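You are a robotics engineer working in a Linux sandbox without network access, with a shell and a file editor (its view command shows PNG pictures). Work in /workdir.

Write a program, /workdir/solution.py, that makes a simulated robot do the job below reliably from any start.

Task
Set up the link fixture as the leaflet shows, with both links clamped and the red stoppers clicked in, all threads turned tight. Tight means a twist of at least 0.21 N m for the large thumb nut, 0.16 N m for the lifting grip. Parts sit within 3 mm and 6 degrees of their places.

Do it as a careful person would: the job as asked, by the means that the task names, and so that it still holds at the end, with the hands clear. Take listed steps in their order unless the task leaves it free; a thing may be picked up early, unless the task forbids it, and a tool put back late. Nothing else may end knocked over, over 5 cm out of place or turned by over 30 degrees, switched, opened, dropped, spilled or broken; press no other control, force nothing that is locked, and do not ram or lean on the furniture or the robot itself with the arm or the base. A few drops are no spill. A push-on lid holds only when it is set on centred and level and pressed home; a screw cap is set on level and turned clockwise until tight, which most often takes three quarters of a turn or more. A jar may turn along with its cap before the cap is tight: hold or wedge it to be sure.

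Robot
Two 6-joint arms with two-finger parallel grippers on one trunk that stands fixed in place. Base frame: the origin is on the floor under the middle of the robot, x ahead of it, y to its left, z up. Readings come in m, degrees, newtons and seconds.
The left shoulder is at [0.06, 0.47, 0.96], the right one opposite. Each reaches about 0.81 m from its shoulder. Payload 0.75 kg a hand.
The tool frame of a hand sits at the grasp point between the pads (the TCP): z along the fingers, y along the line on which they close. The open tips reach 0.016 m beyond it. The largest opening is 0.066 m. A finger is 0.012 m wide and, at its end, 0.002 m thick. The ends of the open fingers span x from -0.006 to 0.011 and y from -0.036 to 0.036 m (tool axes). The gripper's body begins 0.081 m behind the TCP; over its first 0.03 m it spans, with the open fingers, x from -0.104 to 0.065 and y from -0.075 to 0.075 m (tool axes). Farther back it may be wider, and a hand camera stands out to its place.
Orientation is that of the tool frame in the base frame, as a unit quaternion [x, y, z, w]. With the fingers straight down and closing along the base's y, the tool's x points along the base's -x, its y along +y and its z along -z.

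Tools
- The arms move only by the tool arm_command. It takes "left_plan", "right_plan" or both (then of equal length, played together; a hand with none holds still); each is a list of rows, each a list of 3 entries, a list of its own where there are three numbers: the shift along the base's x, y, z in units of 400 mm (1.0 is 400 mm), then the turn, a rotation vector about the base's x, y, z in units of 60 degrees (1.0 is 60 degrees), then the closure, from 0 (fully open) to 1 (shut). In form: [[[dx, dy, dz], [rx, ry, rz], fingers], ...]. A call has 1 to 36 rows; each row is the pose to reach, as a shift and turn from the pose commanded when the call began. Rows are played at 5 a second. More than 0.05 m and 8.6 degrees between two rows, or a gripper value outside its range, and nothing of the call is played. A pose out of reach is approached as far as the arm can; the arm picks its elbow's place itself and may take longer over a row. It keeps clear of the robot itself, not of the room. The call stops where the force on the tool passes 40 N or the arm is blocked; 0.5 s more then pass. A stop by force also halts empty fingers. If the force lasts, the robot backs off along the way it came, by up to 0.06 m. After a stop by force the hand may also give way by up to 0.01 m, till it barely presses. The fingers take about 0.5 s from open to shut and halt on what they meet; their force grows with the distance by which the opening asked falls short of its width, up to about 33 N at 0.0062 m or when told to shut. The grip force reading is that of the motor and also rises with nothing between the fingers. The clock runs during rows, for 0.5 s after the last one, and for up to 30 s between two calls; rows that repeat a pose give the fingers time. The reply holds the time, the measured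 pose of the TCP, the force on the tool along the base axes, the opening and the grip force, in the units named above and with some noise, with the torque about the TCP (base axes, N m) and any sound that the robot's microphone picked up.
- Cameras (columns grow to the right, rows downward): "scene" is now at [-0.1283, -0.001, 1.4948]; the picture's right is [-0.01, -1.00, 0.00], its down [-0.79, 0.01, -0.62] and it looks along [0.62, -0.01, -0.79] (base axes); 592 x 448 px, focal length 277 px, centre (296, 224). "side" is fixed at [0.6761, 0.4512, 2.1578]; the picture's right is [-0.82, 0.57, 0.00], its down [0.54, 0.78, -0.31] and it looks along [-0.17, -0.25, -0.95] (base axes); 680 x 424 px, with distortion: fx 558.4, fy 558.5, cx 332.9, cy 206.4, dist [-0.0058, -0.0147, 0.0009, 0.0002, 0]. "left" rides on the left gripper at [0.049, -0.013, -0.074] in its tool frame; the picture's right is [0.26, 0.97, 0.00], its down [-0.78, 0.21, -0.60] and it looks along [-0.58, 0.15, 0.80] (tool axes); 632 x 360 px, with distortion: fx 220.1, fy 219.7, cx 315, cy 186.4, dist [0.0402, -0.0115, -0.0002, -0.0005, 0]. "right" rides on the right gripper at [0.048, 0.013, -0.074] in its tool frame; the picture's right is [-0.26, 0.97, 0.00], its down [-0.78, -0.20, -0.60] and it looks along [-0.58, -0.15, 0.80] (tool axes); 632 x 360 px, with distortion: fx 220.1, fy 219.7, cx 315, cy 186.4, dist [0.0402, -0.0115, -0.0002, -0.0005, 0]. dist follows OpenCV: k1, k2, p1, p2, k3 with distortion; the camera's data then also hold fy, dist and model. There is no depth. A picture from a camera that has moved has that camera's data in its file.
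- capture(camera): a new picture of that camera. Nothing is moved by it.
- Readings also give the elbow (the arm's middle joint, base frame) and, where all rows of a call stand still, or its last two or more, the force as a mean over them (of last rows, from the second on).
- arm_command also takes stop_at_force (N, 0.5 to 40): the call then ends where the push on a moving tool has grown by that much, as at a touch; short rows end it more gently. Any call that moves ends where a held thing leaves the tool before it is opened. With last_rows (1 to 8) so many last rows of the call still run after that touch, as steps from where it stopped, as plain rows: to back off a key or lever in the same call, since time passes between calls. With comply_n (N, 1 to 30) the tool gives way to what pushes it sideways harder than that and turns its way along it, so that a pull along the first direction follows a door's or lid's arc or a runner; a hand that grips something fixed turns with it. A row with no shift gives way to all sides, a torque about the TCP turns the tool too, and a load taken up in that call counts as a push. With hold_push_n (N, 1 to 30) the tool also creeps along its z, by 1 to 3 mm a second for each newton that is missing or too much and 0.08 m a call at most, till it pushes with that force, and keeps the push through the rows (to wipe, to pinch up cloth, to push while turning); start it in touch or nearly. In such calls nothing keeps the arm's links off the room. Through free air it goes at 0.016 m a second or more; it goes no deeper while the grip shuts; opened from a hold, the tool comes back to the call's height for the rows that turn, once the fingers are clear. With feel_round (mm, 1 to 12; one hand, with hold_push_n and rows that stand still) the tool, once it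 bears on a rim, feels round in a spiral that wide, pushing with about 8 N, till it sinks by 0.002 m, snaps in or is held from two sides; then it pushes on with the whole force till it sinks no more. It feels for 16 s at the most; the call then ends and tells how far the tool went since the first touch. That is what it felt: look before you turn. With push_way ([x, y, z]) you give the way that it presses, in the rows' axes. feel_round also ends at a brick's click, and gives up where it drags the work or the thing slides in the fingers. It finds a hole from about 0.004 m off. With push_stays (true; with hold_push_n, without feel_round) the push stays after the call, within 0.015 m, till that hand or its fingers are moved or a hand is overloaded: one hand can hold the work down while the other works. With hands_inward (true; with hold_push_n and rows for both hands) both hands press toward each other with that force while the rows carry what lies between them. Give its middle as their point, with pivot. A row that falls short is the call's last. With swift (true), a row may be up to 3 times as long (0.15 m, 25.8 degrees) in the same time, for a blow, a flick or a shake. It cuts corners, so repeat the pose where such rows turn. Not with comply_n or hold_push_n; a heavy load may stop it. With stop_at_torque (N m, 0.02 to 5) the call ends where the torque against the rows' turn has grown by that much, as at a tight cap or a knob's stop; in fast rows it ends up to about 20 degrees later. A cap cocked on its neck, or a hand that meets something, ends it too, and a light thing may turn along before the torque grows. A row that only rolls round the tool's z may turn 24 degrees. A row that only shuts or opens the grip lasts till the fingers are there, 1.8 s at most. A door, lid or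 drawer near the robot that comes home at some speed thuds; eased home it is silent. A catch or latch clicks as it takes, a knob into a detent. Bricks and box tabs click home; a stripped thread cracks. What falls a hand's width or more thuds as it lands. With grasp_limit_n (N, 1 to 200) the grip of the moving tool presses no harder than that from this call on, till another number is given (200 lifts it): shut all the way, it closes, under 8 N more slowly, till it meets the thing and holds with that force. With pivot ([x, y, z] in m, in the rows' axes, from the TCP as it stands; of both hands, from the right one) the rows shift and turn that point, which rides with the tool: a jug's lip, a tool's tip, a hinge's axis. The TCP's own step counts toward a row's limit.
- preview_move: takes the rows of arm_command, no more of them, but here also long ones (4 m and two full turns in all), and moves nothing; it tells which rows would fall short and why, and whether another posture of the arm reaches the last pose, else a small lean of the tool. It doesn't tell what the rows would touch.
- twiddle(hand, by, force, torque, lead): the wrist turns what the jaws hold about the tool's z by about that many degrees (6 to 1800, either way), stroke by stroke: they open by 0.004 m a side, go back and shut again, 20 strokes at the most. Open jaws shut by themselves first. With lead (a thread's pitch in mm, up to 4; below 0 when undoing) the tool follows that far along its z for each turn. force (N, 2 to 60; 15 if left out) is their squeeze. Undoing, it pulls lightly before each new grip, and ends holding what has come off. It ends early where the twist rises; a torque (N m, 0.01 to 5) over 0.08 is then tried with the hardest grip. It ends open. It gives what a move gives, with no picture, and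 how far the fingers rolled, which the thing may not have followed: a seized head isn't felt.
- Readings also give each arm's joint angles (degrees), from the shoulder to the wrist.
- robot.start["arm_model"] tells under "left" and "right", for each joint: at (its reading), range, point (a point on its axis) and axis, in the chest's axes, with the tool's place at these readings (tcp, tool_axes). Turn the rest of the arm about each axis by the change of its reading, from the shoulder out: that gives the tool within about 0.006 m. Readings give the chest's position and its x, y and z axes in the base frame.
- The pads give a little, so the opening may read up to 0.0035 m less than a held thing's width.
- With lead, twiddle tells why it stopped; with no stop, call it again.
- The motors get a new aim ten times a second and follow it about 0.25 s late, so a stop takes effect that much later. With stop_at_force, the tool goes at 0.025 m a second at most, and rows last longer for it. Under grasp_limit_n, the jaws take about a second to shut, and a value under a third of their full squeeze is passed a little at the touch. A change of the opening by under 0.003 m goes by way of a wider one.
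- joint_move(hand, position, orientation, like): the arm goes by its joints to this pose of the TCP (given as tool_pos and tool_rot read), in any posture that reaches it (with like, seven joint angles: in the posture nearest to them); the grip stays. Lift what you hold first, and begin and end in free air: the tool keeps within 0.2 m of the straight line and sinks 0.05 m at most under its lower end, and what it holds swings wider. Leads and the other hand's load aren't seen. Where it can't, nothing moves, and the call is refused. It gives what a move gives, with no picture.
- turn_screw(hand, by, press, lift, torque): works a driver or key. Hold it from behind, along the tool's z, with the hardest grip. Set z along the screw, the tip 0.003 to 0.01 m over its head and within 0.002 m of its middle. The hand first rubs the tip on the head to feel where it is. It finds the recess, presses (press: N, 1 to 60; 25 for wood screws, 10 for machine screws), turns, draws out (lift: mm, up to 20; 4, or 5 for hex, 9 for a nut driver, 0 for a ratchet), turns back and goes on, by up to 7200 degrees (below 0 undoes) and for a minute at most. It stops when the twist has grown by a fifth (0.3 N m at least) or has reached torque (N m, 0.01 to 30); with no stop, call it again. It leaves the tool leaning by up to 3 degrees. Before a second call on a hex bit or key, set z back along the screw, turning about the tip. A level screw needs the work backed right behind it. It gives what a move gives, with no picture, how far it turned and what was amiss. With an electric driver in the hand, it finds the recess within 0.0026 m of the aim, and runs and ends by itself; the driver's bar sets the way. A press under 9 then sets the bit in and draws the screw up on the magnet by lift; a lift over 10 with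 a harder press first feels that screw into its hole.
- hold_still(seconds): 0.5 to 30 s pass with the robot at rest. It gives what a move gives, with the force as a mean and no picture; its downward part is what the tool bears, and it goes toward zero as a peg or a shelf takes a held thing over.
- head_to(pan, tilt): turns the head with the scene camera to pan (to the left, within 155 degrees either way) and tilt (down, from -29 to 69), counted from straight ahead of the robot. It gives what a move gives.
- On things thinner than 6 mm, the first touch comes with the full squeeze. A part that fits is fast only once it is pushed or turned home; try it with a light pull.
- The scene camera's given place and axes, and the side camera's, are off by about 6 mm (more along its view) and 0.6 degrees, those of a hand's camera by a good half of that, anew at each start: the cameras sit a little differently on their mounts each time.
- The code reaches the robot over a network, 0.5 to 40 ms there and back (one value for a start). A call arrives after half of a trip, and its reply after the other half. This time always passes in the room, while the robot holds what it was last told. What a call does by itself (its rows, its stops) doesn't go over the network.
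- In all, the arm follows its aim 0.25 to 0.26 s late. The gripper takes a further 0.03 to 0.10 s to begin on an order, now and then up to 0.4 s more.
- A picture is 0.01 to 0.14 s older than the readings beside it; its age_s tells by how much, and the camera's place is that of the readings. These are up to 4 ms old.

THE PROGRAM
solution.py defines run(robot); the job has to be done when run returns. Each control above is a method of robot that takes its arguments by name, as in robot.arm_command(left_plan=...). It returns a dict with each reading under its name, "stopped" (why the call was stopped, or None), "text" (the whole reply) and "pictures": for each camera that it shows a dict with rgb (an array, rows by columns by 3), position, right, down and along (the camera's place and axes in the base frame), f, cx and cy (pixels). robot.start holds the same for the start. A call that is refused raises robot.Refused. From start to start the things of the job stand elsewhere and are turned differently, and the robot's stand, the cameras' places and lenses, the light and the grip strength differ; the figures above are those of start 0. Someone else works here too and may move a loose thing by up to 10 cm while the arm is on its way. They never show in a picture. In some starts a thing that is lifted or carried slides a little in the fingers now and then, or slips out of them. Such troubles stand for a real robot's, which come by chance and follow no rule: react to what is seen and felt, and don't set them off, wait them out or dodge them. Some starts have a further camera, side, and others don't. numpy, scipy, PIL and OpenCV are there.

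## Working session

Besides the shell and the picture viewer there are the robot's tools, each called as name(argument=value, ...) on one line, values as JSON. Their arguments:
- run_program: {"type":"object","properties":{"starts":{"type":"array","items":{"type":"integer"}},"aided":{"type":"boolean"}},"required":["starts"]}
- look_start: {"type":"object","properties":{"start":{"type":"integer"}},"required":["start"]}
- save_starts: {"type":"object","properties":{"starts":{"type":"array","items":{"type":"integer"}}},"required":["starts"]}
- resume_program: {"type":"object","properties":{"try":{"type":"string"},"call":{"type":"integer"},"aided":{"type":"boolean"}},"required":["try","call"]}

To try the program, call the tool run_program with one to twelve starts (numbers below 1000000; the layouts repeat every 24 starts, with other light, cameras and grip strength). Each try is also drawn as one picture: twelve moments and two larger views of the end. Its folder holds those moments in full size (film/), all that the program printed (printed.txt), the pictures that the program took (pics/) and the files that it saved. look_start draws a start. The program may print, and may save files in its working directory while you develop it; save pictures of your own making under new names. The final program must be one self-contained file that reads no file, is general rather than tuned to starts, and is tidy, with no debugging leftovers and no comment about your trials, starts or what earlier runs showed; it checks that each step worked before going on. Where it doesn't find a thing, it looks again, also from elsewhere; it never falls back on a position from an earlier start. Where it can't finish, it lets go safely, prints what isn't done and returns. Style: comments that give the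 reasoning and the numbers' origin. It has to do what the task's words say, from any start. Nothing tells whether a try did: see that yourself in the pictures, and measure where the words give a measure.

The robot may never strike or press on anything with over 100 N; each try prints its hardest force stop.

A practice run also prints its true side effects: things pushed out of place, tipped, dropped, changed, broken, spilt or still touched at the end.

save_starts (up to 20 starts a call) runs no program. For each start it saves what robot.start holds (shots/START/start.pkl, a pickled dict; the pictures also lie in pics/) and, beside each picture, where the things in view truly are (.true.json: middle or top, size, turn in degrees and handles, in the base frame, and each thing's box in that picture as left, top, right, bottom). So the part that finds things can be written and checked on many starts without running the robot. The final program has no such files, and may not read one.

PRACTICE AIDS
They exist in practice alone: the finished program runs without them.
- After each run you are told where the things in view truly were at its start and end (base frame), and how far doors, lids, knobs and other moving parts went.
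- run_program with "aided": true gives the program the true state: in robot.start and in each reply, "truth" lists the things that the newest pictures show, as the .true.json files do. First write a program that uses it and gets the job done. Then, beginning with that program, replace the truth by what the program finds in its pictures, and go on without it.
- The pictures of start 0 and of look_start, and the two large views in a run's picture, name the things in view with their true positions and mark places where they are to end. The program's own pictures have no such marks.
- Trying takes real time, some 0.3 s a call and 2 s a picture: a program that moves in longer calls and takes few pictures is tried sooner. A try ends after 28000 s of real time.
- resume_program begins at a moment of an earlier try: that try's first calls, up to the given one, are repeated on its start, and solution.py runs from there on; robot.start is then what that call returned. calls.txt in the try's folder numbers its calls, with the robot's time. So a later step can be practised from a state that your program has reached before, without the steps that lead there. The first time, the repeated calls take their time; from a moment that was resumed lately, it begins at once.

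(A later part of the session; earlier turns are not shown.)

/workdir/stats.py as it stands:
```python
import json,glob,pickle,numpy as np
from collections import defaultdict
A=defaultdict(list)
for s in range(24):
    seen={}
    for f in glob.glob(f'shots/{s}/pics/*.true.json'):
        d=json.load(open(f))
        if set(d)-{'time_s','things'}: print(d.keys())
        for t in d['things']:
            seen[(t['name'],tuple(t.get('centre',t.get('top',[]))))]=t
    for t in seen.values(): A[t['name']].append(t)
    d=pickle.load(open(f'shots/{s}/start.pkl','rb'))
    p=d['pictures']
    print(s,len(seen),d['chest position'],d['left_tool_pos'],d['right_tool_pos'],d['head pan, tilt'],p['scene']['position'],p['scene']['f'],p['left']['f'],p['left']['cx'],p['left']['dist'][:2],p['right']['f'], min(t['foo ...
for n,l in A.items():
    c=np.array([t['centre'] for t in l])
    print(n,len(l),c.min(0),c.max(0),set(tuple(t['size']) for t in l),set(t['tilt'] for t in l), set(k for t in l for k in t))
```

```bash
cd /workdir && cat > stats2.py <<'E'
import json,glob,pickle,numpy as np
for s in range(24):
    seen={}
    for f in glob.glob(f'shots/{s}/pics/*.true.json'):
        d=json.load(open(f))
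        for t in d['things']:
            seen[(t['name'],tuple(t.get('centre',t.get('top',[]))))]=t
    for t in seen.values():
        if t['tilt']!=0 or t['name']=='large thumb nut': print(s,t)
E
python3 stats2.py; python3 -c "
import sys; print(sys.version); help('modules')" 2>/dev/null | tr -s ' \n' ' ' | cut -c1-3500
```

```text
2 {'name': 'large thumb nut', 'centre': [0.316, -0.204, 0.748], 'size': [0.03, 0.03, 0.016], 'yaw': 174.0, 'tilt': 0, 'foot_top_z': [0.74, 0.756]}
6 {'name': 'locating pin', 'centre': [0.555, 0.204, 0.749], 'size': [0.018, 0.018, 0.037], 'yaw': 9.0, 'tilt': 90, 'foot_top_z': [0.738, 0.759], 'box': [258, 143, 282, 155]}
8 {'name': 'chip stopper', 'centre': [0.412, 0.271, 0.749], 'size': [0.018, 0.018, 0.019], 'yaw': 50.0, 'tilt': 180, 'foot_top_z': [0.74, 0.759], 'box': [272, 105, 286, 119]}
11 {'name': 'large thumb nut', 'centre': [0.364, 0.141, 0.748], 'size': [0.03, 0.03, 0.016], 'yaw': 176.0, 'tilt': 0, 'foot_top_z': [0.74, 0.756]}
12 {'name': 'heel post', 'centre': [0.517, 0.478, 0.75], 'size': [0.02, 0.02, 0.051], 'yaw': 178.0, 'tilt': 90, 'foot_top_z': [0.736, 0.764], 'box': [446, 184, 472, 196]}
20 {'name': 'heel post', 'centre': [0.7, 0.275, 0.75], 'size': [0.02, 0.02, 0.051], 'yaw': 90.0, 'tilt': 90, 'foot_top_z': [0.736, 0.764], 'box': [289, 211, 300, 230]}
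3.13.15 (main, Aug 5 2026, 12:25:43) [GCC 15.3.0] Please wait a moment while I gather a list of all available modules... OpenGL _statistics fileinput rlcompleter PIL _string fnmatch robot_link __future__ _strptime fractions runpy __hello__ _struct fsspec sched __phello__ _suggestions ftplib scipy _abc _symtable functools secrets _aix_support _sysconfig gc select _android_support _sysconfigdata__linux_x86_64-linux-gnu genericpath selectors _apple_support _testbuffer getopt shelve _ast _testcapi getpass shlex _asyncio _testclinic gettext shutil _bisect _testclinic_limited glfw signal _blake2 _testexternalinspection glob site _bz2 _testimportmultiple graphlib smtplib _codecs _testinternalcapi grp socket _codecs_cn _testlimitedcapi gzip socketserver _codecs_hk _testmultiphase hashlib sqlite3 _codecs_iso2022 _testsinglephase heapq sre_compile _codecs_jp _thread hmac sre_constants _codecs_kr _threading_local html sre_parse _codecs_tw _tokenize http ssl _collections _tracemalloc idlelib stat _collections_abc _typing imaplib statistics _colorize _uuid importlib stats _compat_pickle _warnings importlib_resources stats2 _compression _weakref inspect string _contextvars _weakrefset io stringprep _csv _xxtestfuzz ipaddress struct _ctypes _zoneinfo itertools subprocess _ctypes_test abc json symtable _curses absl keyword sys _curses_panel antigravity linecache sysconfig _datetime argparse locale syslog _dbm array logging tabnanny _decimal ast lzma tarfile _elementtree asyncio mailbox tempfile _functools atexit marshal termios _gdbm base64 math test _hashlib bdb mimetypes textwrap _heapq binascii mmap this _imp bisect modulefinder threading _interpchannels builtins mujoco time _interpqueues bz2 multiprocessing timeit _interpreters cProfile netrc tkinter _io calendar ntpath token _ios_support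 cmath nturl2path tokenize _json cmd numbers tomllib _locale code numpy trace _lsprof codecs opcode traceback _lzma codeop operator tracemalloc _markupbase collections optparse tty _md5 colorsys os turtle _multibytecodec compileall pathlib turtledemo _multiprocessing concurrent pdb types _opcode configparser pickle typing _opcode_metadata contextlib pickletools typing_extensions _operator contextvars pkgutil unicodedata _osx_support copy platform unittest _pickle copyreg plistlib urllib _posixshmem csv poplib uuid _posixsubprocess ctypes posix venv _py_abc curses posixpath warnings _pydatetime cv2 pprint wave _pydecimal dataclasses profile weakref _pyio datetime pstats webbrowser _pylong dbm pty wsgiref _pyrepl decimal pwd xml _queue difflib py_compile xmlrpc _random dis pyclbr xxlimited _sha1 doctest pydoc xxlimited_35 _sha2 email pydoc_data xxsubtype _sha3 encodings pyexpat zipapp _signal ensurepip queue zipfile _sitebuiltins enum quopri zipimport _socket errno random zipp _sqlite3 etils re zlib _sre faulthandler readline zoneinfo _ssl fcntl reprlib _stat filecmp resource Enter any module name to get more help. Or, type "modules spam" to search for modules whose name or summary contain the string "spam". 
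```

View /workdir/pics/side2.png

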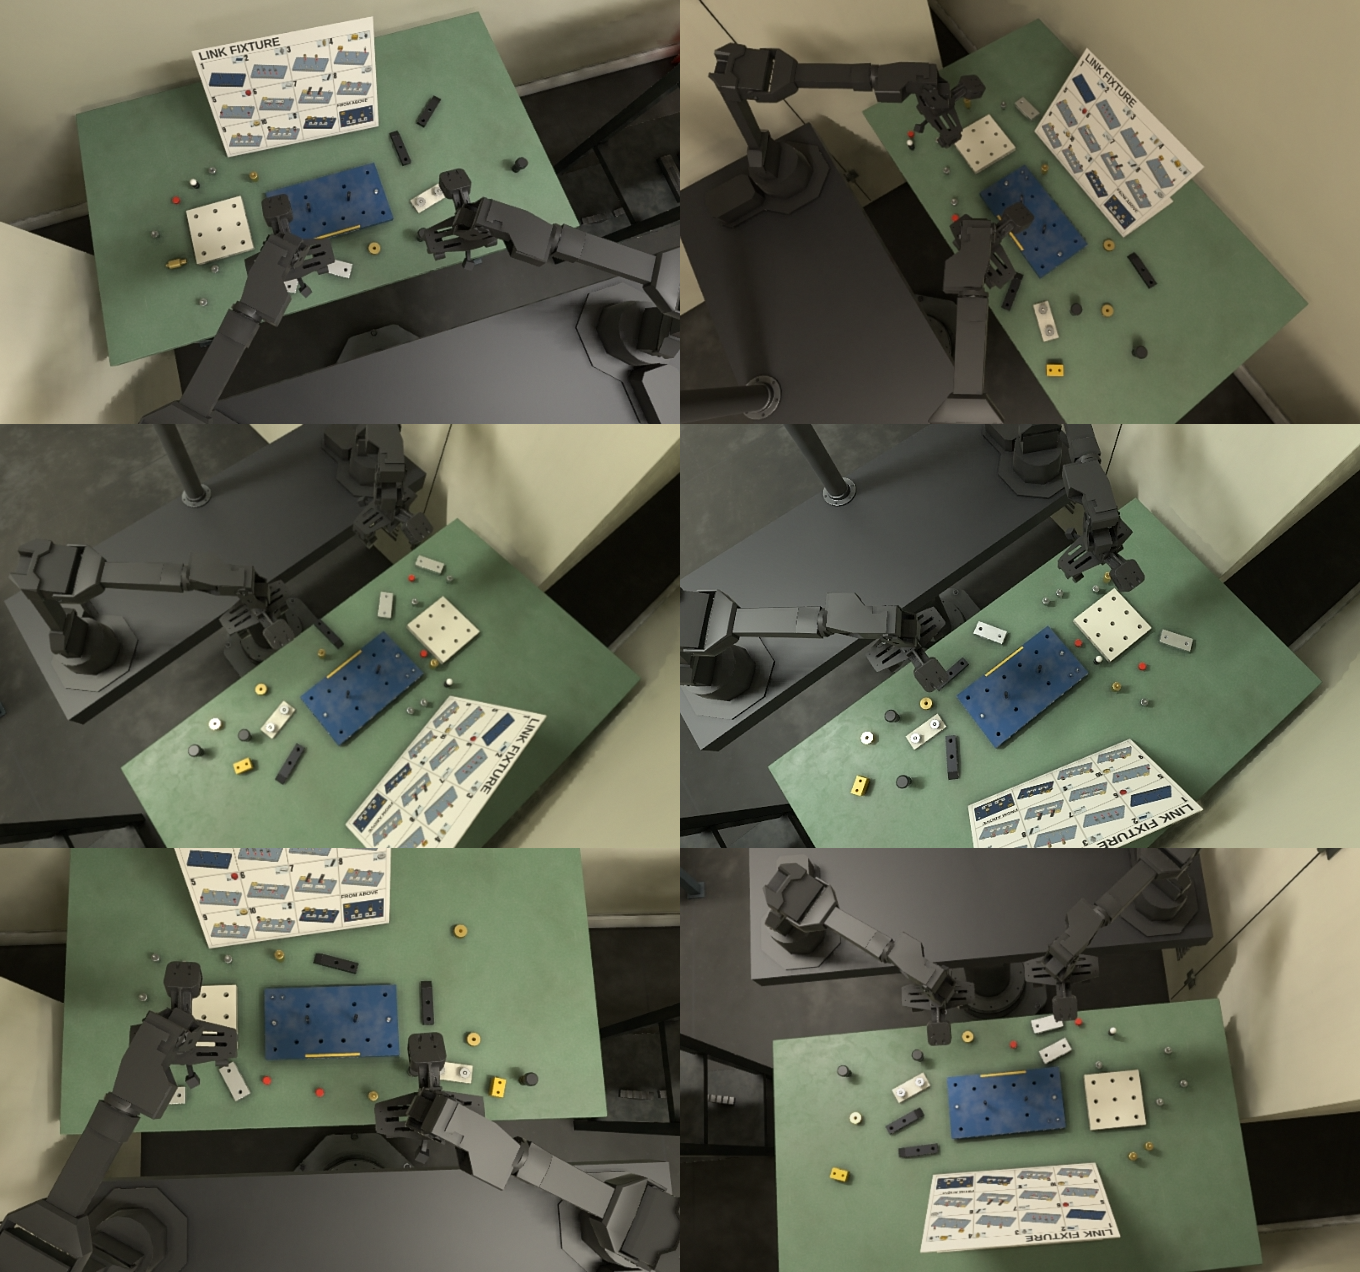

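View /workdir/pics/side3.png

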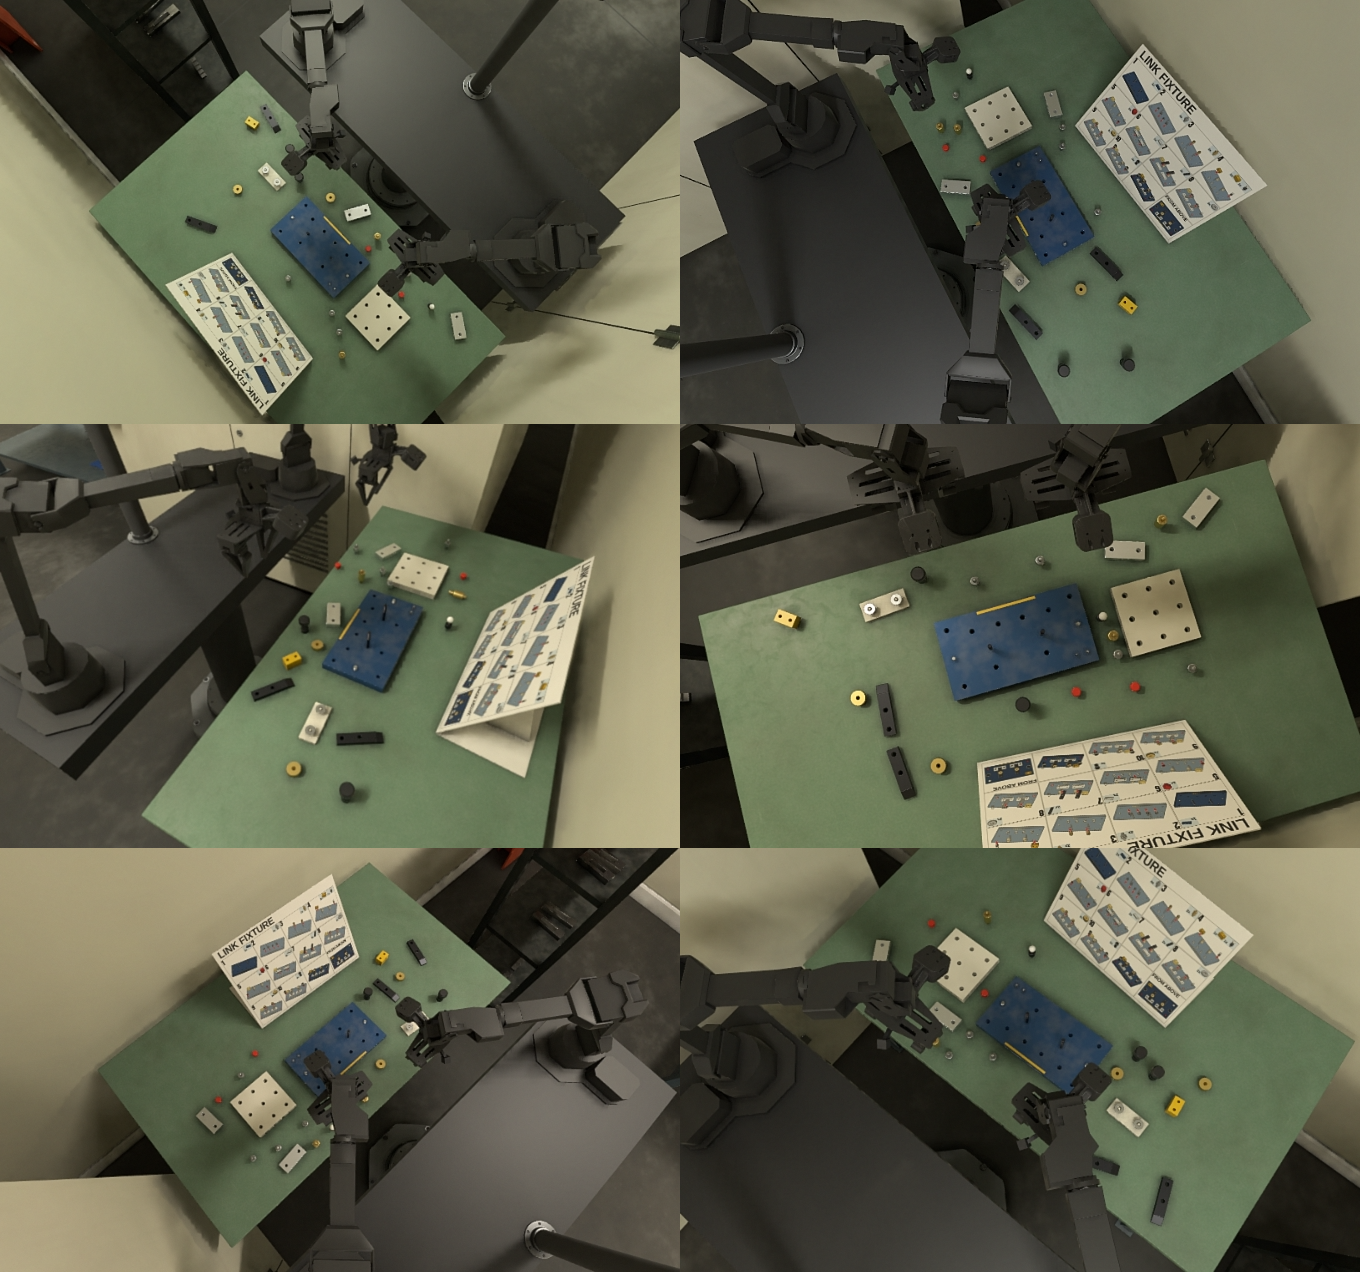

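```bash
mkdir -p /workdir/dev && cd /workdir && mv stats.py stats2.py dev/ && rm -rf __pycache__ && cat > dev/geo.py <<'E'
import numpy as np, cv2, pickle, json
def camR(p): return np.array([p['right'],p['down'],p['along']],float).T
def K(p): return np.array([[p['f'],0,p['cx']],[0,p.get('fy',p['f']),p['cy']],[0,0,1.]])
def D(p): return np.array(p.get('dist',[0]*5),float)
def ray(p,uv):
    q=cv2.undistortPoints(np.array(uv,float).reshape(-1,1,2),K(p),D(p)).reshape(-1,2)
    return np.c_[q,np.ones(len(q))]@camR(p).T
def hit(p,uv,z):
    r=ray(p,uv); o=np.array(p['position']); return o+r*((z-o[2])/r[:,2:3])
def proj(p,X):
    X=(np.array(X,float).reshape(-1,3)-p['position'])@camR(p)
    return cv2.projectPoints(X,np.zeros(3),np.zeros(3),K(p),D(p))[0].reshape(-1,2)
E
cd dev && python3 -c "
from geo import *
p=json.load(open('../shots/0/pics/000_side.json'))
print(hit(p,[(167,194),(241,331)],0.74))
print(hit(p,[(73,189),(155,357)],0.99))
print(hit(p,np.array([(815,468),(1000,728),(847,833),(665,562)])/3,0.76))
print(hit(p,np.array([(697,50),(58,410)])/3,0.74))
"
```

```text
[[ 0.76403511 -0.20580335  0.74      ]
 [ 0.79045054  0.21442335  0.74      ]]
[[ 0.91504276 -0.21958626  0.99      ]
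 [ 0.94085114  0.20110558  0.99      ]]
[[ 0.47569653 -0.13028773  0.76      ]
 [ 0.47564342  0.16327248  0.76      ]
 [ 0.63331368  0.16479895  0.76      ]
 [ 0.63383031 -0.1300897   0.76      ]]
[[ 0.32533483 -0.58673709  0.74      ]
 [ 1.02045741 -0.58932266  0.74      ]]
```

```bash
cd /workdir && cat > dev/base0.py <<'E'
import numpy as np, pickle, time
from scipy.spatial.transform import Rotation as Rot
DOWN=np.diag([-1.,1,-1])
def rz(a): return Rot.from_euler('z',a,degrees=True).as_matrix()
def ry(a): return Rot.from_euler('y',a,degrees=True).as_matrix()
def rx(a): return Rot.from_euler('x',a,degrees=True).as_matrix()
def rv(R): return np.degrees(Rot.from_matrix(R).as_rotvec())
LOG=[]
class Arm:
    def __init__(s,robot,side):
        s.robot=robot; s.side=side; s.r=robot.start
        s.cp=s.p.copy(); s.cR=s.R.copy(); s.g=0.
    @property
    def p(s): return np.array(s.r[s.side+'_tool_pos'])
    @property
    def R(s): return Rot.from_quat(s.r[s.side+'_tool_rot']).as_matrix()
    def go(s,p=None,R=None,g=None,step=0.04,hold=1,**kw):
        p=s.cp if p is None else np.array(p,float); R=s.cR if R is None else R; g=s.g if g is None else g
        d=p-s.cp; w=rv(R@s.cR.T)
        n=int(max(1,np.ceil(np.linalg.norm(d)/step),np.ceil(np.linalg.norm(w)/8)))
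        rows=[[list(d*min(i/n,1)/0.4),list(w*min(i/n,1)/60),g] for i in range(1,n+1+hold)]
        t=time.time()
        s.r=s.robot.arm_command(**{s.side+'_plan':rows},**kw)
        s.cp=p; s.cR=R; s.g=g
        LOG.append(dict(side=s.side,cp=p,cR=R,g=g,r=s.r))
        print(s.side,'t',s.r['time_s'],'cmd',p.round(4),'err',((s.p-p)*1000).round(1),rv(s.R@R.T).round(2),'F',s.r[s.side+'_force'],'q',s.r[s.side+'_joint angles'],'gap',s.r[s.side+'_finger_gap'],s.r['stopped'],list(s.r['pictures']),round(time.time()-t,2))
        return s.r
    def cap(s,cam=None):
        r=s.robot.capture(camera=cam or s.side); LOG.append(dict(cap=cam or s.side,r=r)); return r
E
cat dev/base0.py > solution.py; cat >> solution.py <<'E'
def run(robot):
    print(robot.start['truth'])
    L=Arm(robot,'left'); R=Arm(robot,'right')
    r=L.go([0.45,0.42,0.95],DOWN)
    print(r['text']); print(r.keys())
    R.go([0.45,-0.05,0.95],DOWN); r=R.cap(); print(r['text']); print(r.keys()); print(r['truth'])
    R.go([0.56,0.0,0.90],DOWN); r=R.cap(); print(r['truth'])
    RR=ry(-50)@DOWN
    for z in (1.0,0.92,0.84):
        x=0.775+(z-0.74)*0.6-0.07
        for y in (-0.155,-0.05,0.05,0.155)[::(1 if z!=0.92 else -1)]:
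            R.go([x,y,z],RR); R.cap()
    R.go([0.6,0,0.95],RR)
    pickle.dump(LOG,open('log.pkl','wb'))
E
```

```text
(no output)
```

run_program(starts=[0], aided=true)

```text
start 0: the program ran to its end; ended at 21 s after 30 calls; force stops 0; side effects: none; picture: runs/003_start0/film.png
truly, at the start (base frame, m): locating pin middle [0.348, 0.277, 0.758], turned -37.0 degrees; locating pin middle [0.63, 0.438, 0.758], turned -116.0 degrees; locating pin middle [0.441, 0.415, 0.758], turned 56.0 degrees; locating pin middle [0.437, 0.166, 0.758], turned 56.0 degrees; heel post middle [0.464, 0.362, 0.766], turned 22.0 degrees; heel post middle [0.388, 0.092, 0.766], turned 90.0 degrees; datum ball pin middle [0.352, 0.038, 0.765], turned -39.0 degrees; setting block middle [0.442, -0.359, 0.752], turned 158.0 degrees; milled link middle [0.532, 0.508, 0.748], turned -14.0 degrees; fixture strap middle [0.361, -0.051, 0.746], turned 23.0 degrees; thick washer middle [0.389, -0.19, 0.758], turned -89.0 degrees; milled link middle [0.73, 0.36, 0.748], turned -77.0 degrees; fixture strap middle [0.597, -0.308, 0.746], turned 161.0 degrees; thick washer middle [0.39, -0.246, 0.758], turned -89.0 degrees; chip stopper middle [0.706, 0.166, 0.749], turned 132.0 degrees; chip stopper middle [0.442, -0.054, 0.749], turned -8.0 degrees
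truly, at the end (base frame, m): locating pin middle [0.348, 0.277, 0.758], turned -37.0 degrees; locating pin middle [0.63, 0.438, 0.758], turned -116.0 degrees; locating pin middle [0.441, 0.415, 0.758], turned 56.0 degrees; locating pin middle [0.437, 0.166, 0.758], turned 56.0 degrees; heel post middle [0.464, 0.362, 0.766], turned 22.0 degrees; heel post middle [0.388, 0.092, 0.766], turned 90.0 degrees; datum ball pin middle [0.352, 0.038, 0.765], turned -39.0 degrees; setting block middle [0.442, -0.359, 0.752], turned 158.0 degrees; milled link middle [0.532, 0.508, 0.748], turned -14.0 degrees; fixture strap middle [0.361, -0.051, 0.746], turned 23.0 degrees; thick washer middle [0.389, -0.19, 0.758], turned -89.0 degrees; milled link middle [0.73, 0.36, 0.748], turned -77.0 degrees; fixture strap middle [0.597, -0.308, 0.746], turned 161.0 degrees; thick washer middle [0.39, -0.246, 0.758], turned -89.0 degrees; chip stopper middle [0.706, 0.166, 0.749], turned 132.0 degrees; chip stopper middle [0.442, -0.054, 0.749], turned -8.0 degrees
 [0.018, 0.018, 0.019], 'yaw': 132.0, 'tilt': 0, 'foot_top_z': [0.74, 0.759]}, {'name': 'chip stopper', 'centre': [0.442, -0.054, 0.749], 'size': [0.018, 0.018, 0.019], 'yaw': -8.0, 'tilt': 0, 'foot_top_z': [0.74, 0.759]}]
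right t 5.9 cmd [ 0.861 -0.155  1.   ] err [-319.4   60.5  -47.8] [-5.200e-01  3.667e+01  1.000e-02] F [2.3, 2.7, 0.7] q [40.9, 58.9, 0.0, 15.2, -9.0, 96.0, 38.8] gap 0.0658 None [] 1.27
right t 6.7 cmd [ 0.861 -0.05   1.   ] err [-319.3  -44.9  -42.5] [-0.2  36.33  0.16] F [-1.6, -1.3, -1.5] q [40.9, 58.4, 0.0, 15.1, -9.1, 96.1, 38.8] gap 0.0658 None [] 0.76
right t 7.4 cmd [0.861 0.05  1.   ] err [-319.2 -145.   -36.7] [ 0.21 35.86  0.1 ] F [-1.2, -1.0, -0.9] q [40.9, 58.1, 0.0, 14.7, -9.1, 96.3, 38.9] gap 0.0658 None [] 0.71
right t 8.2 cmd [0.861 0.155 1.   ] err [-319.5 -250.2  -28. ] [ 0.68 35.29  0.19] F [-1.9, -2.0, 0.1] q [40.9, 57.5, 0.0, 14.2, -9.1, 96.7, 39.0] gap 0.0658 None [] 0.75
right t 9.7 cmd [0.813 0.155 0.92 ] err [-327.4 -257.5  -51.5] [-1.73 37.14 -0.42] F [0.0, 0.5, -1.9] q [44.4, 41.9, 0.0, 63.6, -11.0, 66.8, 47.6] gap 0.0658 None [] 1.45
right t 11.1 cmd [0.813 0.05  0.92 ] err [-322.  -248.   -39.3] [-7.800e-01  3.633e+01  2.000e-02] F [3.9, 3.6, -1.0] q [35.5, 28.7, 0.0, 84.8, -10.1, 56.0, 39.9] gap 0.0658 None [] 1.27
right t 12.4 cmd [ 0.813 -0.05   0.92 ] err [-322.5 -248.5  -35.5] [-0.15 36.33  0.32] F [2.9, 2.4, -2.1] q [24.1, 19.6, 0.0, 99.1, -7.3, 49.0, 27.8] gap 0.0658 None [] 1.2
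right t 13.8 cmd [ 0.813 -0.155  0.92 ] err [-322.5 -246.2  -32.3] [ 0.38 36.33  0.56] F [4.2, 0.6, -1.0] q [9.8, 14.3, 0.0, 106.6, -2.3, 45.6, 10.9] gap 0.0658 None [] 1.07
right t 15.2 cmd [ 0.765 -0.155  0.84 ] err [-318.4 -247.8  -16.9] [ 0.95 34.26  0.44] F [0.6, -0.1, 1.3] q [10.8, 14.8, 0.0, 122.2, -4.1, 27.6, 14.1] gap 0.0658 None [] 1.05
right t 16.6 cmd [ 0.765 -0.05   0.84 ] err [-322.8 -248.3  -20.4] [ 0.69 34.83  0.45] F [-3.1, -1.7, 1.3] q [27.1, 19.6, 0.0, 114.9, -11.6, 32.1, 36.1] gap 0.0658 None [] 1.25
right t 17.9 cmd [0.765 0.05  0.84 ] err [-322.8 -248.1  -22.2] [ 0.48 34.83  0.35] F [-1.7, -3.1, 0.4] q [39.3, 27.6, 0.0, 101.1, -14.2, 39.9, 49.1] gap 0.0658 None [] 1.4
right t 19.3 cmd [0.765 0.155 0.84 ] err [-323.1 -249.7  -25.6] [ 0.17 34.71  0.46] F [-2.6, -4.3, 0.3] q [48.7, 39.4, 0.0, 79.9, -14.3, 51.1, 56.4] gap 0.0658 None [] 1.16
right t 21.5 cmd [0.6  0.   0.95] err [-317.6 -247.8  -25.4] [-0.15 34.94  0.32] F [1.9, 2.2, 0.1] q [52.6, -7.7, 0.0, 127.2, -15.2, 52.1, 60.6] gap 0.0658 None [] 1.75
```

```bash
cd /workdir && ls runs runs/003_start0 runs/003_start0/*/ | head -90 | tr '\n' ' '; cut -c1-330 runs/003_start0/printed.txt | head -52; head -5 runs/003_start0/calls.txt | cut -c1-300
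```

```text
runs: 003_start0  runs/003_start0: calls.txt film film.png log.pkl pics printed.txt solution.py  runs/003_start0/film/: 00_0s.png 01_0s.png 02_6s.png 03_6s.png 04_6s.png 05_11s.png 06_11s.png 07_17s.png 08_17s.png 09_17s.png 10_21s.png 11_21s.png  runs/003_start0/pics/: 000_left.json 000_left.png 000_right.json 000_right.png 000_scene.json 000_scene.png 000_side.json 000_side.png 003_right.json 003_right.png 005_right.json 005_right.png 008_right.json 008_right.png 010_right.json 010_right.png 012_right.json 012_right.png 014_right.json 014_right.png 016_right.json 016_right.png 019_right.json 019_right.png 021_right.json 021_right.png 023_right.json 023_right.png 025_right.json 025_right.png 028_right.json 028_right.png 030_right.json 030_right.png 032_right.json 032_right.png [{'name': 'locating pin', 'centre': [0.348, 0.277, 0.758], 'size': [0.018, 0.018, 0.037], 'yaw': -37.0, 'tilt': 0, 'foot_top_z': [0.74, 0.777]}, {'name': 'locating pin', 'centre': [0.63, 0.438, 0.758], 'size': [0.018, 0.018, 0.037], 'yaw': -116.0, 'tilt': 0, 'foot_top_z': [0.74, 0.777]}, {'name': 'locating pin', 'centre': [0.441
left t 2.0 cmd [0.45 0.42 0.95] err [-7.   1.1 -1.3] [-0.23  0.57 -0.11] F [-3.7, 0.3, -0.7] q [7.1, 8.8, 0.0, 100.4, 0.3, 71.3, 6.8] gap 0.0659 None [] 2.11
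time_s: 2.0
left_tool_pos: [0.443, 0.4211, 0.9487]
left_tool_rot: [0.001, 1.0, -0.002, -0.005]
left_force: [-3.7, 0.3, -0.7]
left_torque: [0.02, 0.08, -0.03]
left_finger_gap: 0.0659
left_grip_force: 0.0
left_joint angles: [7.1, 8.8, 0.0, 100.4, 0.3, 71.3, 6.8]
left_elbow: [0.1636, 0.4553, 1.2479]
right_tool_pos: [0.2821, -0.068, 1.0824]
right_tool_rot: [0.0, 1.0, -0.007, -0.004]
right_force: [-1.1, -2.7, -1.9]
right_torque: [0.08, -0.05, -0.01]
right_finger_gap: 0.0658
right_grip_force: 0.0
right_joint angles: [61.1, 22.5, 0.0, 54.4, 0.0, 104.0, 61.0]
right_elbow: [0.1423, -0.3201, 1.2129]
left joints allow a turn about the tool's z of: [180.0, -160.0]
chest position: [-0.0001, 0.0001, 0.96]
chest axes: [[1.0, 0.0, 0.0], [0.0, 1.0, 0.0], [0.0, 0.0, 1.0]]
head pan, tilt: [-0.7, 52.0]
dict_keys(['stopped', 'text', 'time_s', 'left_tool_pos', 'left_tool_rot', 'left_force', 'left_torque', 'left_finger_gap', 'left_grip_force', 'left_joint angles', 'left_elbow', 'right_tool_pos', 'right_tool_rot', 'right_force', 'right_torque', 'right_finger_gap', 'right_grip_force', 'right_joint angles', 'right_elbow', "left join
right t 3.9 cmd [ 0.45 -0.05  0.95] err [-2.4  0.5  6.3] [ 0.46 -0.34  0.11] F [-3.2, -2.1, 0.1] q [47.3, 53.8, 0.0, 23.3, 0.2, 102.3, 47.2] gap 0.0658 None [] 1.68
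taken
dict_keys(['stopped', 'text', 'taken', 'truth', 'pictures'])
[{'name': 'locating pin', 'centre': [0.348, 0.277, 0.758], 'size': [0.018, 0.018, 0.037], 'yaw': -37.0, 'tilt': 0, 'foot_top_z': [0.74, 0.777]}, {'name': 'locating pin', 'centre': [0.63, 0.438, 0.758], 'size': [0.018, 0.018, 0.037], 'yaw': -116.0, 'tilt': 0, 'foot_top_z': [0.74, 0.777]}, {'name': 'locating pin', 'centre': [0.441
right t 4.7 cmd [0.56 0.   0.9 ] err [-108.   -48.3   49.9] [0.23 0.   0.11] F [-2.2, -2.1, -0.3] q [47.1, 58.9, 0.0, 14.6, 0.2, 106.4, 47.0] gap 0.0658 None [] 0.87
[{'name': 'locating pin', 'centre': [0.348, 0.277, 0.758], 'size': [0.018, 0.018, 0.037], 'yaw': -37.0, 'tilt': 0, 'foot_top_z': [0.74, 0.777]}, {'name': 'locating pin', 'centre': [0.63, 0.438, 0.758], 'size': [0.018, 0.018, 0.037], 'yaw': -116.0, 'tilt': 0, 'foot_top_z': [0.74, 0.777]}, {'name': 'locating pin', 'centre': [0.441
right t 5.9 cmd [ 0.861 -0.155  1.   ] err [-319.4   60.5  -47.8] [-5.200e-01  3.667e+01  1.000e-02] F [2.3, 2.7, 0.7] q [40.9, 58.9, 0.0, 15.2, -9.0, 96.0, 38.8] gap 0.0658 None [] 1.27
right t 6.7 cmd [ 0.861 -0.05   1.   ] err [-319.3  -44.9  -42.5] [-0.2  36.33  0.16] F [-1.6, -1.3, -1.5] q [40.9, 58.4, 0.0, 15.1, -9.1, 96.1, 38.8] gap 0.0658 None [] 0.76
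right t 7.4 cmd [0.861 0.05  1.   ] err [-319.2 -145.   -36.7] [ 0.21 35.86  0.1 ] F [-1.2, -1.0, -0.9] q [40.9, 58.1, 0.0, 14.7, -9.1, 96.3, 38.9] gap 0.0658 None [] 0.71
right t 8.2 cmd [0.861 0.155 1.   ] err [-319.5 -250.2  -28. ] [ 0.68 35.29  0.19] F [-1.9, -2.0, 0.1] q [40.9, 57.5, 0.0, 14.2, -9.1, 96.7, 39.0] gap 0.0658 None [] 0.75
right t 9.7 cmd [0.813 0.155 0.92 ] err [-327.4 -257.5  -51.5] [-1.73 37.14 -0.42] F [0.0, 0.5, -1.9] q [44.4, 41.9, 0.0, 63.6, -11.0, 66.8, 47.6] gap 0.0658 None [] 1.45
right t 11.1 cmd [0.813 0.05  0.92 ] err [-322.  -248.   -39.3] [-7.800e-01  3.633e+01  2.000e-02] F [3.9, 3.6, -1.0] q [35.5, 28.7, 0.0, 84.8, -10.1, 56.0, 39.9] gap 0.0658 None [] 1.27
right t 12.4 cmd [ 0.813 -0.05   0.92 ] err [-322.5 -248.5  -35.5] [-0.15 36.33  0.32] F [2.9, 2.4, -2.1] q [24.1, 19.6, 0.0, 99.1, -7.3, 49.0, 27.8] gap 0.0658 None [] 1.2
right t 13.8 cmd [ 0.813 -0.155  0.92 ] err [-322.5 -246.2  -32.3] [ 0.38 36.33  0.56] F [4.2, 0.6, -1.0] q [9.8, 14.3, 0.0, 106.6, -2.3, 45.6, 10.9] gap 0.0658 None [] 1.07
right t 15.2 cmd [ 0.765 -0.155  0.84 ] err [-318.4 -247.8  -16.9] [ 0.95 34.26  0.44] F [0.6, -0.1, 1.3] q [10.8, 14.8, 0.0, 122.2, -4.1, 27.6, 14.1] gap 0.0658 None [] 1.05
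right t 16.6 cmd [ 0.765 -0.05   0.84 ] err [-322.8 -248.3  -20.4] [ 0.69 34.83  0.45] F [-3.1, -1.7, 1.3] q [27.1, 19.6, 0.0, 114.9, -11.6, 32.1, 36.1] gap 0.0658 None [] 1.25
right t 17.9 cmd [0.765 0.05  0.84 ] err [-322.8 -248.1  -22.2] [ 0.48 34.83  0.35] F [-1.7, -3.1, 0.4] q [39.3, 27.6, 0.0, 101.1, -14.2, 39.9, 49.1] gap 0.0658 None [] 1.4
right t 19.3 cmd [0.765 0.155 0.84 ] err [-323.1 -249.7  -25.6] [ 0.17 34.71  0.46] F [-2.6, -4.3, 0.3] q [48.7, 39.4, 0.0, 79.9, -14.3, 51.1, 56.4] gap 0.0658 None [] 1.16
right t 21.5 cmd [0.6  0.   0.95] err [-317.6 -247.8  -25.4] [-0.15 34.94  0.32] F [1.9, 2.2, 0.1] q [52.6, -7.7, 0.0, 127.2, -15.2, 52.1, 60.6] gap 0.0658 None [] 1.75
1 2.0 s arm_command
2 3.9 s arm_command
3 3.9 s capture
4 4.7 s arm_command
5 4.7 s capture
```

View /workdir/runs/003_start0/film.png

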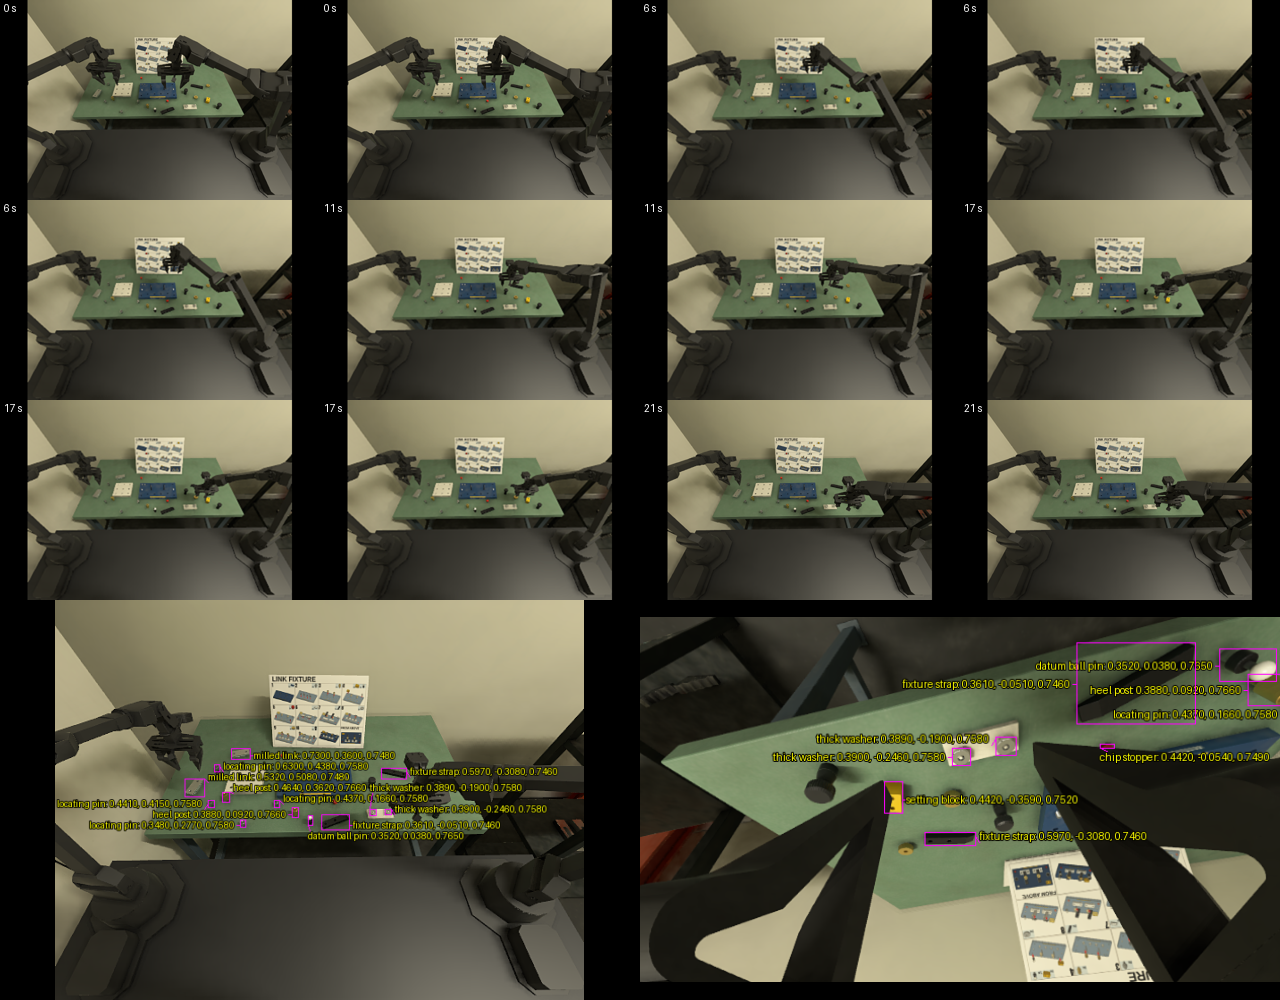

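```bash
cd /workdir/dev && cat > reach.py <<'E'
from geo import *
import glob
def tilt(xy,z,sh,Lmax=0.598):
    r=np.hypot(xy[0]-0.06,xy[1]-sh)
    for t in range(0,91):
        a=np.radians(t)
        if np.hypot(r-0.2*np.sin(a),z+0.2*np.cos(a)-0.96)<Lmax: return t
    return 99
for s in range(24):
    d=pickle.load(open(f'../shots/{s}/start.pkl','rb'))
    p=d['pictures']['side']; im=p['rgb'].astype(int)
    m=((im[...,2]>im[...,0]*1.25)&(im[...,2]>im[...,1]*1.0)&(im[...,2]>35)).astype(np.uint8)
    m=cv2.morphologyEx(m,cv2.MORPH_OPEN,np.ones((3,3)))
    n,l,st,_=cv2.connectedComponentsWithStats(m); k=1+st[1:,4].argmax()
    v,u=np.nonzero(l==k); P=hit(p,np.c_[u,v],0.755)[:,:2]
    c,sz,a=cv2.minAreaRect((P*1000).astype(np.float32))
    if sz[0]>sz[1]: sz=sz[::-1]; a-=90
    c=np.array(c)/1000; A=np.radians(a); R=np.array([[np.cos(A),-np.sin(A)],[np.sin(A),np.cos(A)]])
    f=lambda x,y,z: (tilt(c+R@[x,y],z,0.47),tilt(c+R@[x,y],z,-0.47))
    seen={}
    for g in glob.glob(f'../shots/{s}/pics/*.true.json'):
        for t in json.load(open(g))['things']: seen[(t['name'],tuple(t['centre']))]=t
    far=sorted([(min(tilt(t['centre'],0.76,0.47),tilt(t['centre'],0.76,-0.47)),t['name'].split()[-1]) for t in seen.values()])[::-1][:4]
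    print(s,c.round(3),np.round(sz),round(a),'stud',f(0.012,0.05,0.81),f(0.012,-0.05,0.81),'heel',min(f(0.05,0.05,0.79)),min(f(0.05,-0.05,0.79)),'grip',min(f(0,0.125,0.8)),min(f(0,-0.125,0.8)),far)
E
python3 reach.py
```

```text
0 [0.555 0.014] [163. 300.] 0 stud (16, 44) (37, 21) heel 25 30 grip 0 5 [(36, 'stopper'), (24, 'link'), (0, 'washer'), (0, 'washer')]
1 [0.554 0.029] [163. 299.] 0 stud (13, 49) (33, 24) heel 22 33 grip 0 7 [(44, 'pin'), (30, 'strap'), (22, 'strap'), (21, 'pin')]
2 [0.507 0.099] [165. 267.] 0 stud (0, 61) (8, 29) heel 0 16 grip 0 10 [(14, 'pin'), (13, 'stopper'), (11, 'strap'), (4, 'post')]
3 [0.546 0.067] [165. 297.] 0 stud (5, 61) (23, 30) heel 13 32 grip 0 12 [(36, 'post'), (12, 'strap'), (6, 'post'), (0, 'washer')]
4 [0.514 0.034] [167. 279.] 0 stud (3, 40) (23, 16) heel 11 24 grip 0 0 [(35, 'pin'), (27, 'strap'), (14, 'pin'), (2, 'stopper')]
5 [0.549 0.017] [163. 300.] 0 stud (14, 44) (35, 20) heel 23 29 grip 0 4 [(13, 'pin'), (0, 'washer'), (0, 'washer'), (0, 'strap')]
6 [0.557 0.038] [168. 323.] -1 stud (12, 53) (31, 26) heel 21 36 grip 0 9 [(37, 'pin'), (10, 'pin'), (6, 'stopper'), (0, 'washer')]
7 [0.551 0.118] [165. 302.] 0 stud (0, 99) (14, 44) heel 7 23 grip 0 23 [(39, 'pin'), (30, 'strap'), (27, 'strap'), (21, 'pin')]
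8 [0.55  0.218] [166. 302.] 0 stud (0, 99) (0, 99) heel 0 7 grip 0 7 [(30, 'post'), (29, 'pin'), (17, 'strap'), (9, 'pin')]
9 [0.545 0.014] [164. 300.] 0 stud (14, 41) (34, 19) heel 22 27 grip 0 2 [(42, 'stopper'), (19, 'pin'), (17, 'stopper'), (8, 'post')]
10 [0.545 0.025] [164. 300.] 0 stud (12, 45) (32, 21) heel 20 30 grip 0 4 [(16, 'stopper'), (13, 'strap'), (0, 'washer'), (0, 'washer')]
11 [0.557 0.118] [162. 295.] 0 stud (0, 99) (16, 46) heel 8 24 grip 0 25 [(21, 'pin'), (10, 'post'), (7, 'pin'), (6, 'strap')]
12 [0.546 0.065] [165. 299.] 0 stud (5, 60) (23, 30) heel 14 32 grip 0 12 [(34, 'strap'), (26, 'pin'), (22, 'strap'), (19, 'post')]
13 [0.547 0.031] [163. 300.] 0 stud (11, 47) (31, 23) heel 20 31 grip 0 6 [(34, 'link'), (31, 'post'), (25, 'strap'), (14, 'pin')]
14 [0.553 0.025] [162. 299.] -1 stud (14, 47) (34, 23) heel 22 32 grip 0 6 [(46, 'pin'), (39, 'pin'), (27, 'pin'), (9, 'post')]
15 [0.5   0.074] [163. 299.] 0 stud (0, 48) (12, 22) heel 1 19 grip 0 3 [(27, 'pin'), (10, 'post'), (3, 'stopper'), (0, 'washer')]
16 [0.506 0.079] [163. 298.] 0 stud (0, 52) (12, 24) heel 2 20 grip 0 6 [(36, 'strap'), (18, 'post'), (5, 'pin'), (1, 'pin')]
17 [0.545 0.014] [163. 298.] 0 stud (14, 42) (34, 19) heel 22 28 grip 0 2 [(23, 'post'), (14, 'post'), (13, 'strap'), (11, 'block')]
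18 [0.49  0.024] [162. 297.] 0 stud (0, 32) (20, 9) heel 8 17 grip 0 0 [(44, 'pin'), (29, 'strap'), (13, 'post'), (7, 'pin')]
19 [0.503 0.027] [166. 303.] 0 stud (2, 35) (22, 12) heel 10 20 grip 0 0 [(27, 'pin'), (21, 'pin'), (20, 'pin'), (17, 'link')]
20 [0.551 0.023] [164. 310.] 0 stud (13, 46) (34, 22) heel 22 31 grip 0 5 [(43, 'pin'), (21, 'post'), (14, 'stopper'), (4, 'strap')]
21 [0.503 0.02 ] [162. 299.] 0 stud (3, 33) (24, 11) heel 11 19 grip 0 0 [(23, 'stopper'), (18, 'strap'), (13, 'stopper'), (1, 'pin')]
22 [0.551 0.019] [163. 299.] 0 stud (14, 45) (35, 21) heel 23 30 grip 0 5 [(31, 'stopper'), (15, 'pin'), (13, 'block'), (6, 'stopper')]
23 [0.558 0.021] [164. 298.] 0 stud (15, 47) (36, 23) heel 24 32 grip 0 6 [(35, 'pin'), (21, 'post'), (0, 'washer'), (0, 'washer')]
```

```bash
cd /workdir && cat >> dev/base0.py <<'E'
SH={'left':np.array([0.06,0.47,0.96]),'right':np.array([0.06,-0.47,0.96])}
def heading(side,p): return np.degrees(np.arctan2(p[1]-SH[side][1],p[0]-SH[side][0]))
def lean(side,p,t): return rz(heading(side,p))@ry(-t)@DOWN
def mintilt(side,p,Lmax=0.595):
    for t in range(0,100):
        if np.linalg.norm(np.array(p)-0.2*lean(side,p,t)[:,2]-SH[side])<Lmax: return t
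    return None
def polar(side,h,r,z): return np.array([0.06+r*np.cos(np.radians(h)),SH[side][1]+r*np.sin(np.radians(h)),z])
E
cat dev/base0.py > solution.py; cat >> solution.py <<'E'
def run(robot):
    t0=time.time(); print('wall',t0)
    L=Arm(robot,'left'); R=Arm(robot,'right')
    for A,sg in ((L,-1),(R,1)):
        p=polar(A.side,0,0.35,1.05); A.go(p,lean(A.side,p,0))
    L.cap('scene'); L.cap('side')
    for A,sg in ((L,-1),(R,1)):
        for h,r,z,t in ((42,0.6,0.92,25),(42,0.66,0.85,30),(25,0.72,0.92,75),(22,0.75,1.0,95),(30,0.78,1.0,95),(36,0.78,1.0,95),(36,0.77,0.9,80),(28,0.77,0.9,80),(20,0.75,0.9,80),(0,0.35,1.05,0)):
            p=polar(A.side,sg*h,r,z); A.go(p,lean(A.side,p,t)); t=time.time(); A.cap(); print('cap',time.time()-t)
    pickle.dump(LOG,open('log.pkl','wb')); print('wall',t0,time.time()-t0)
    print(' '*3000)
E
```

```text
(no output)
```

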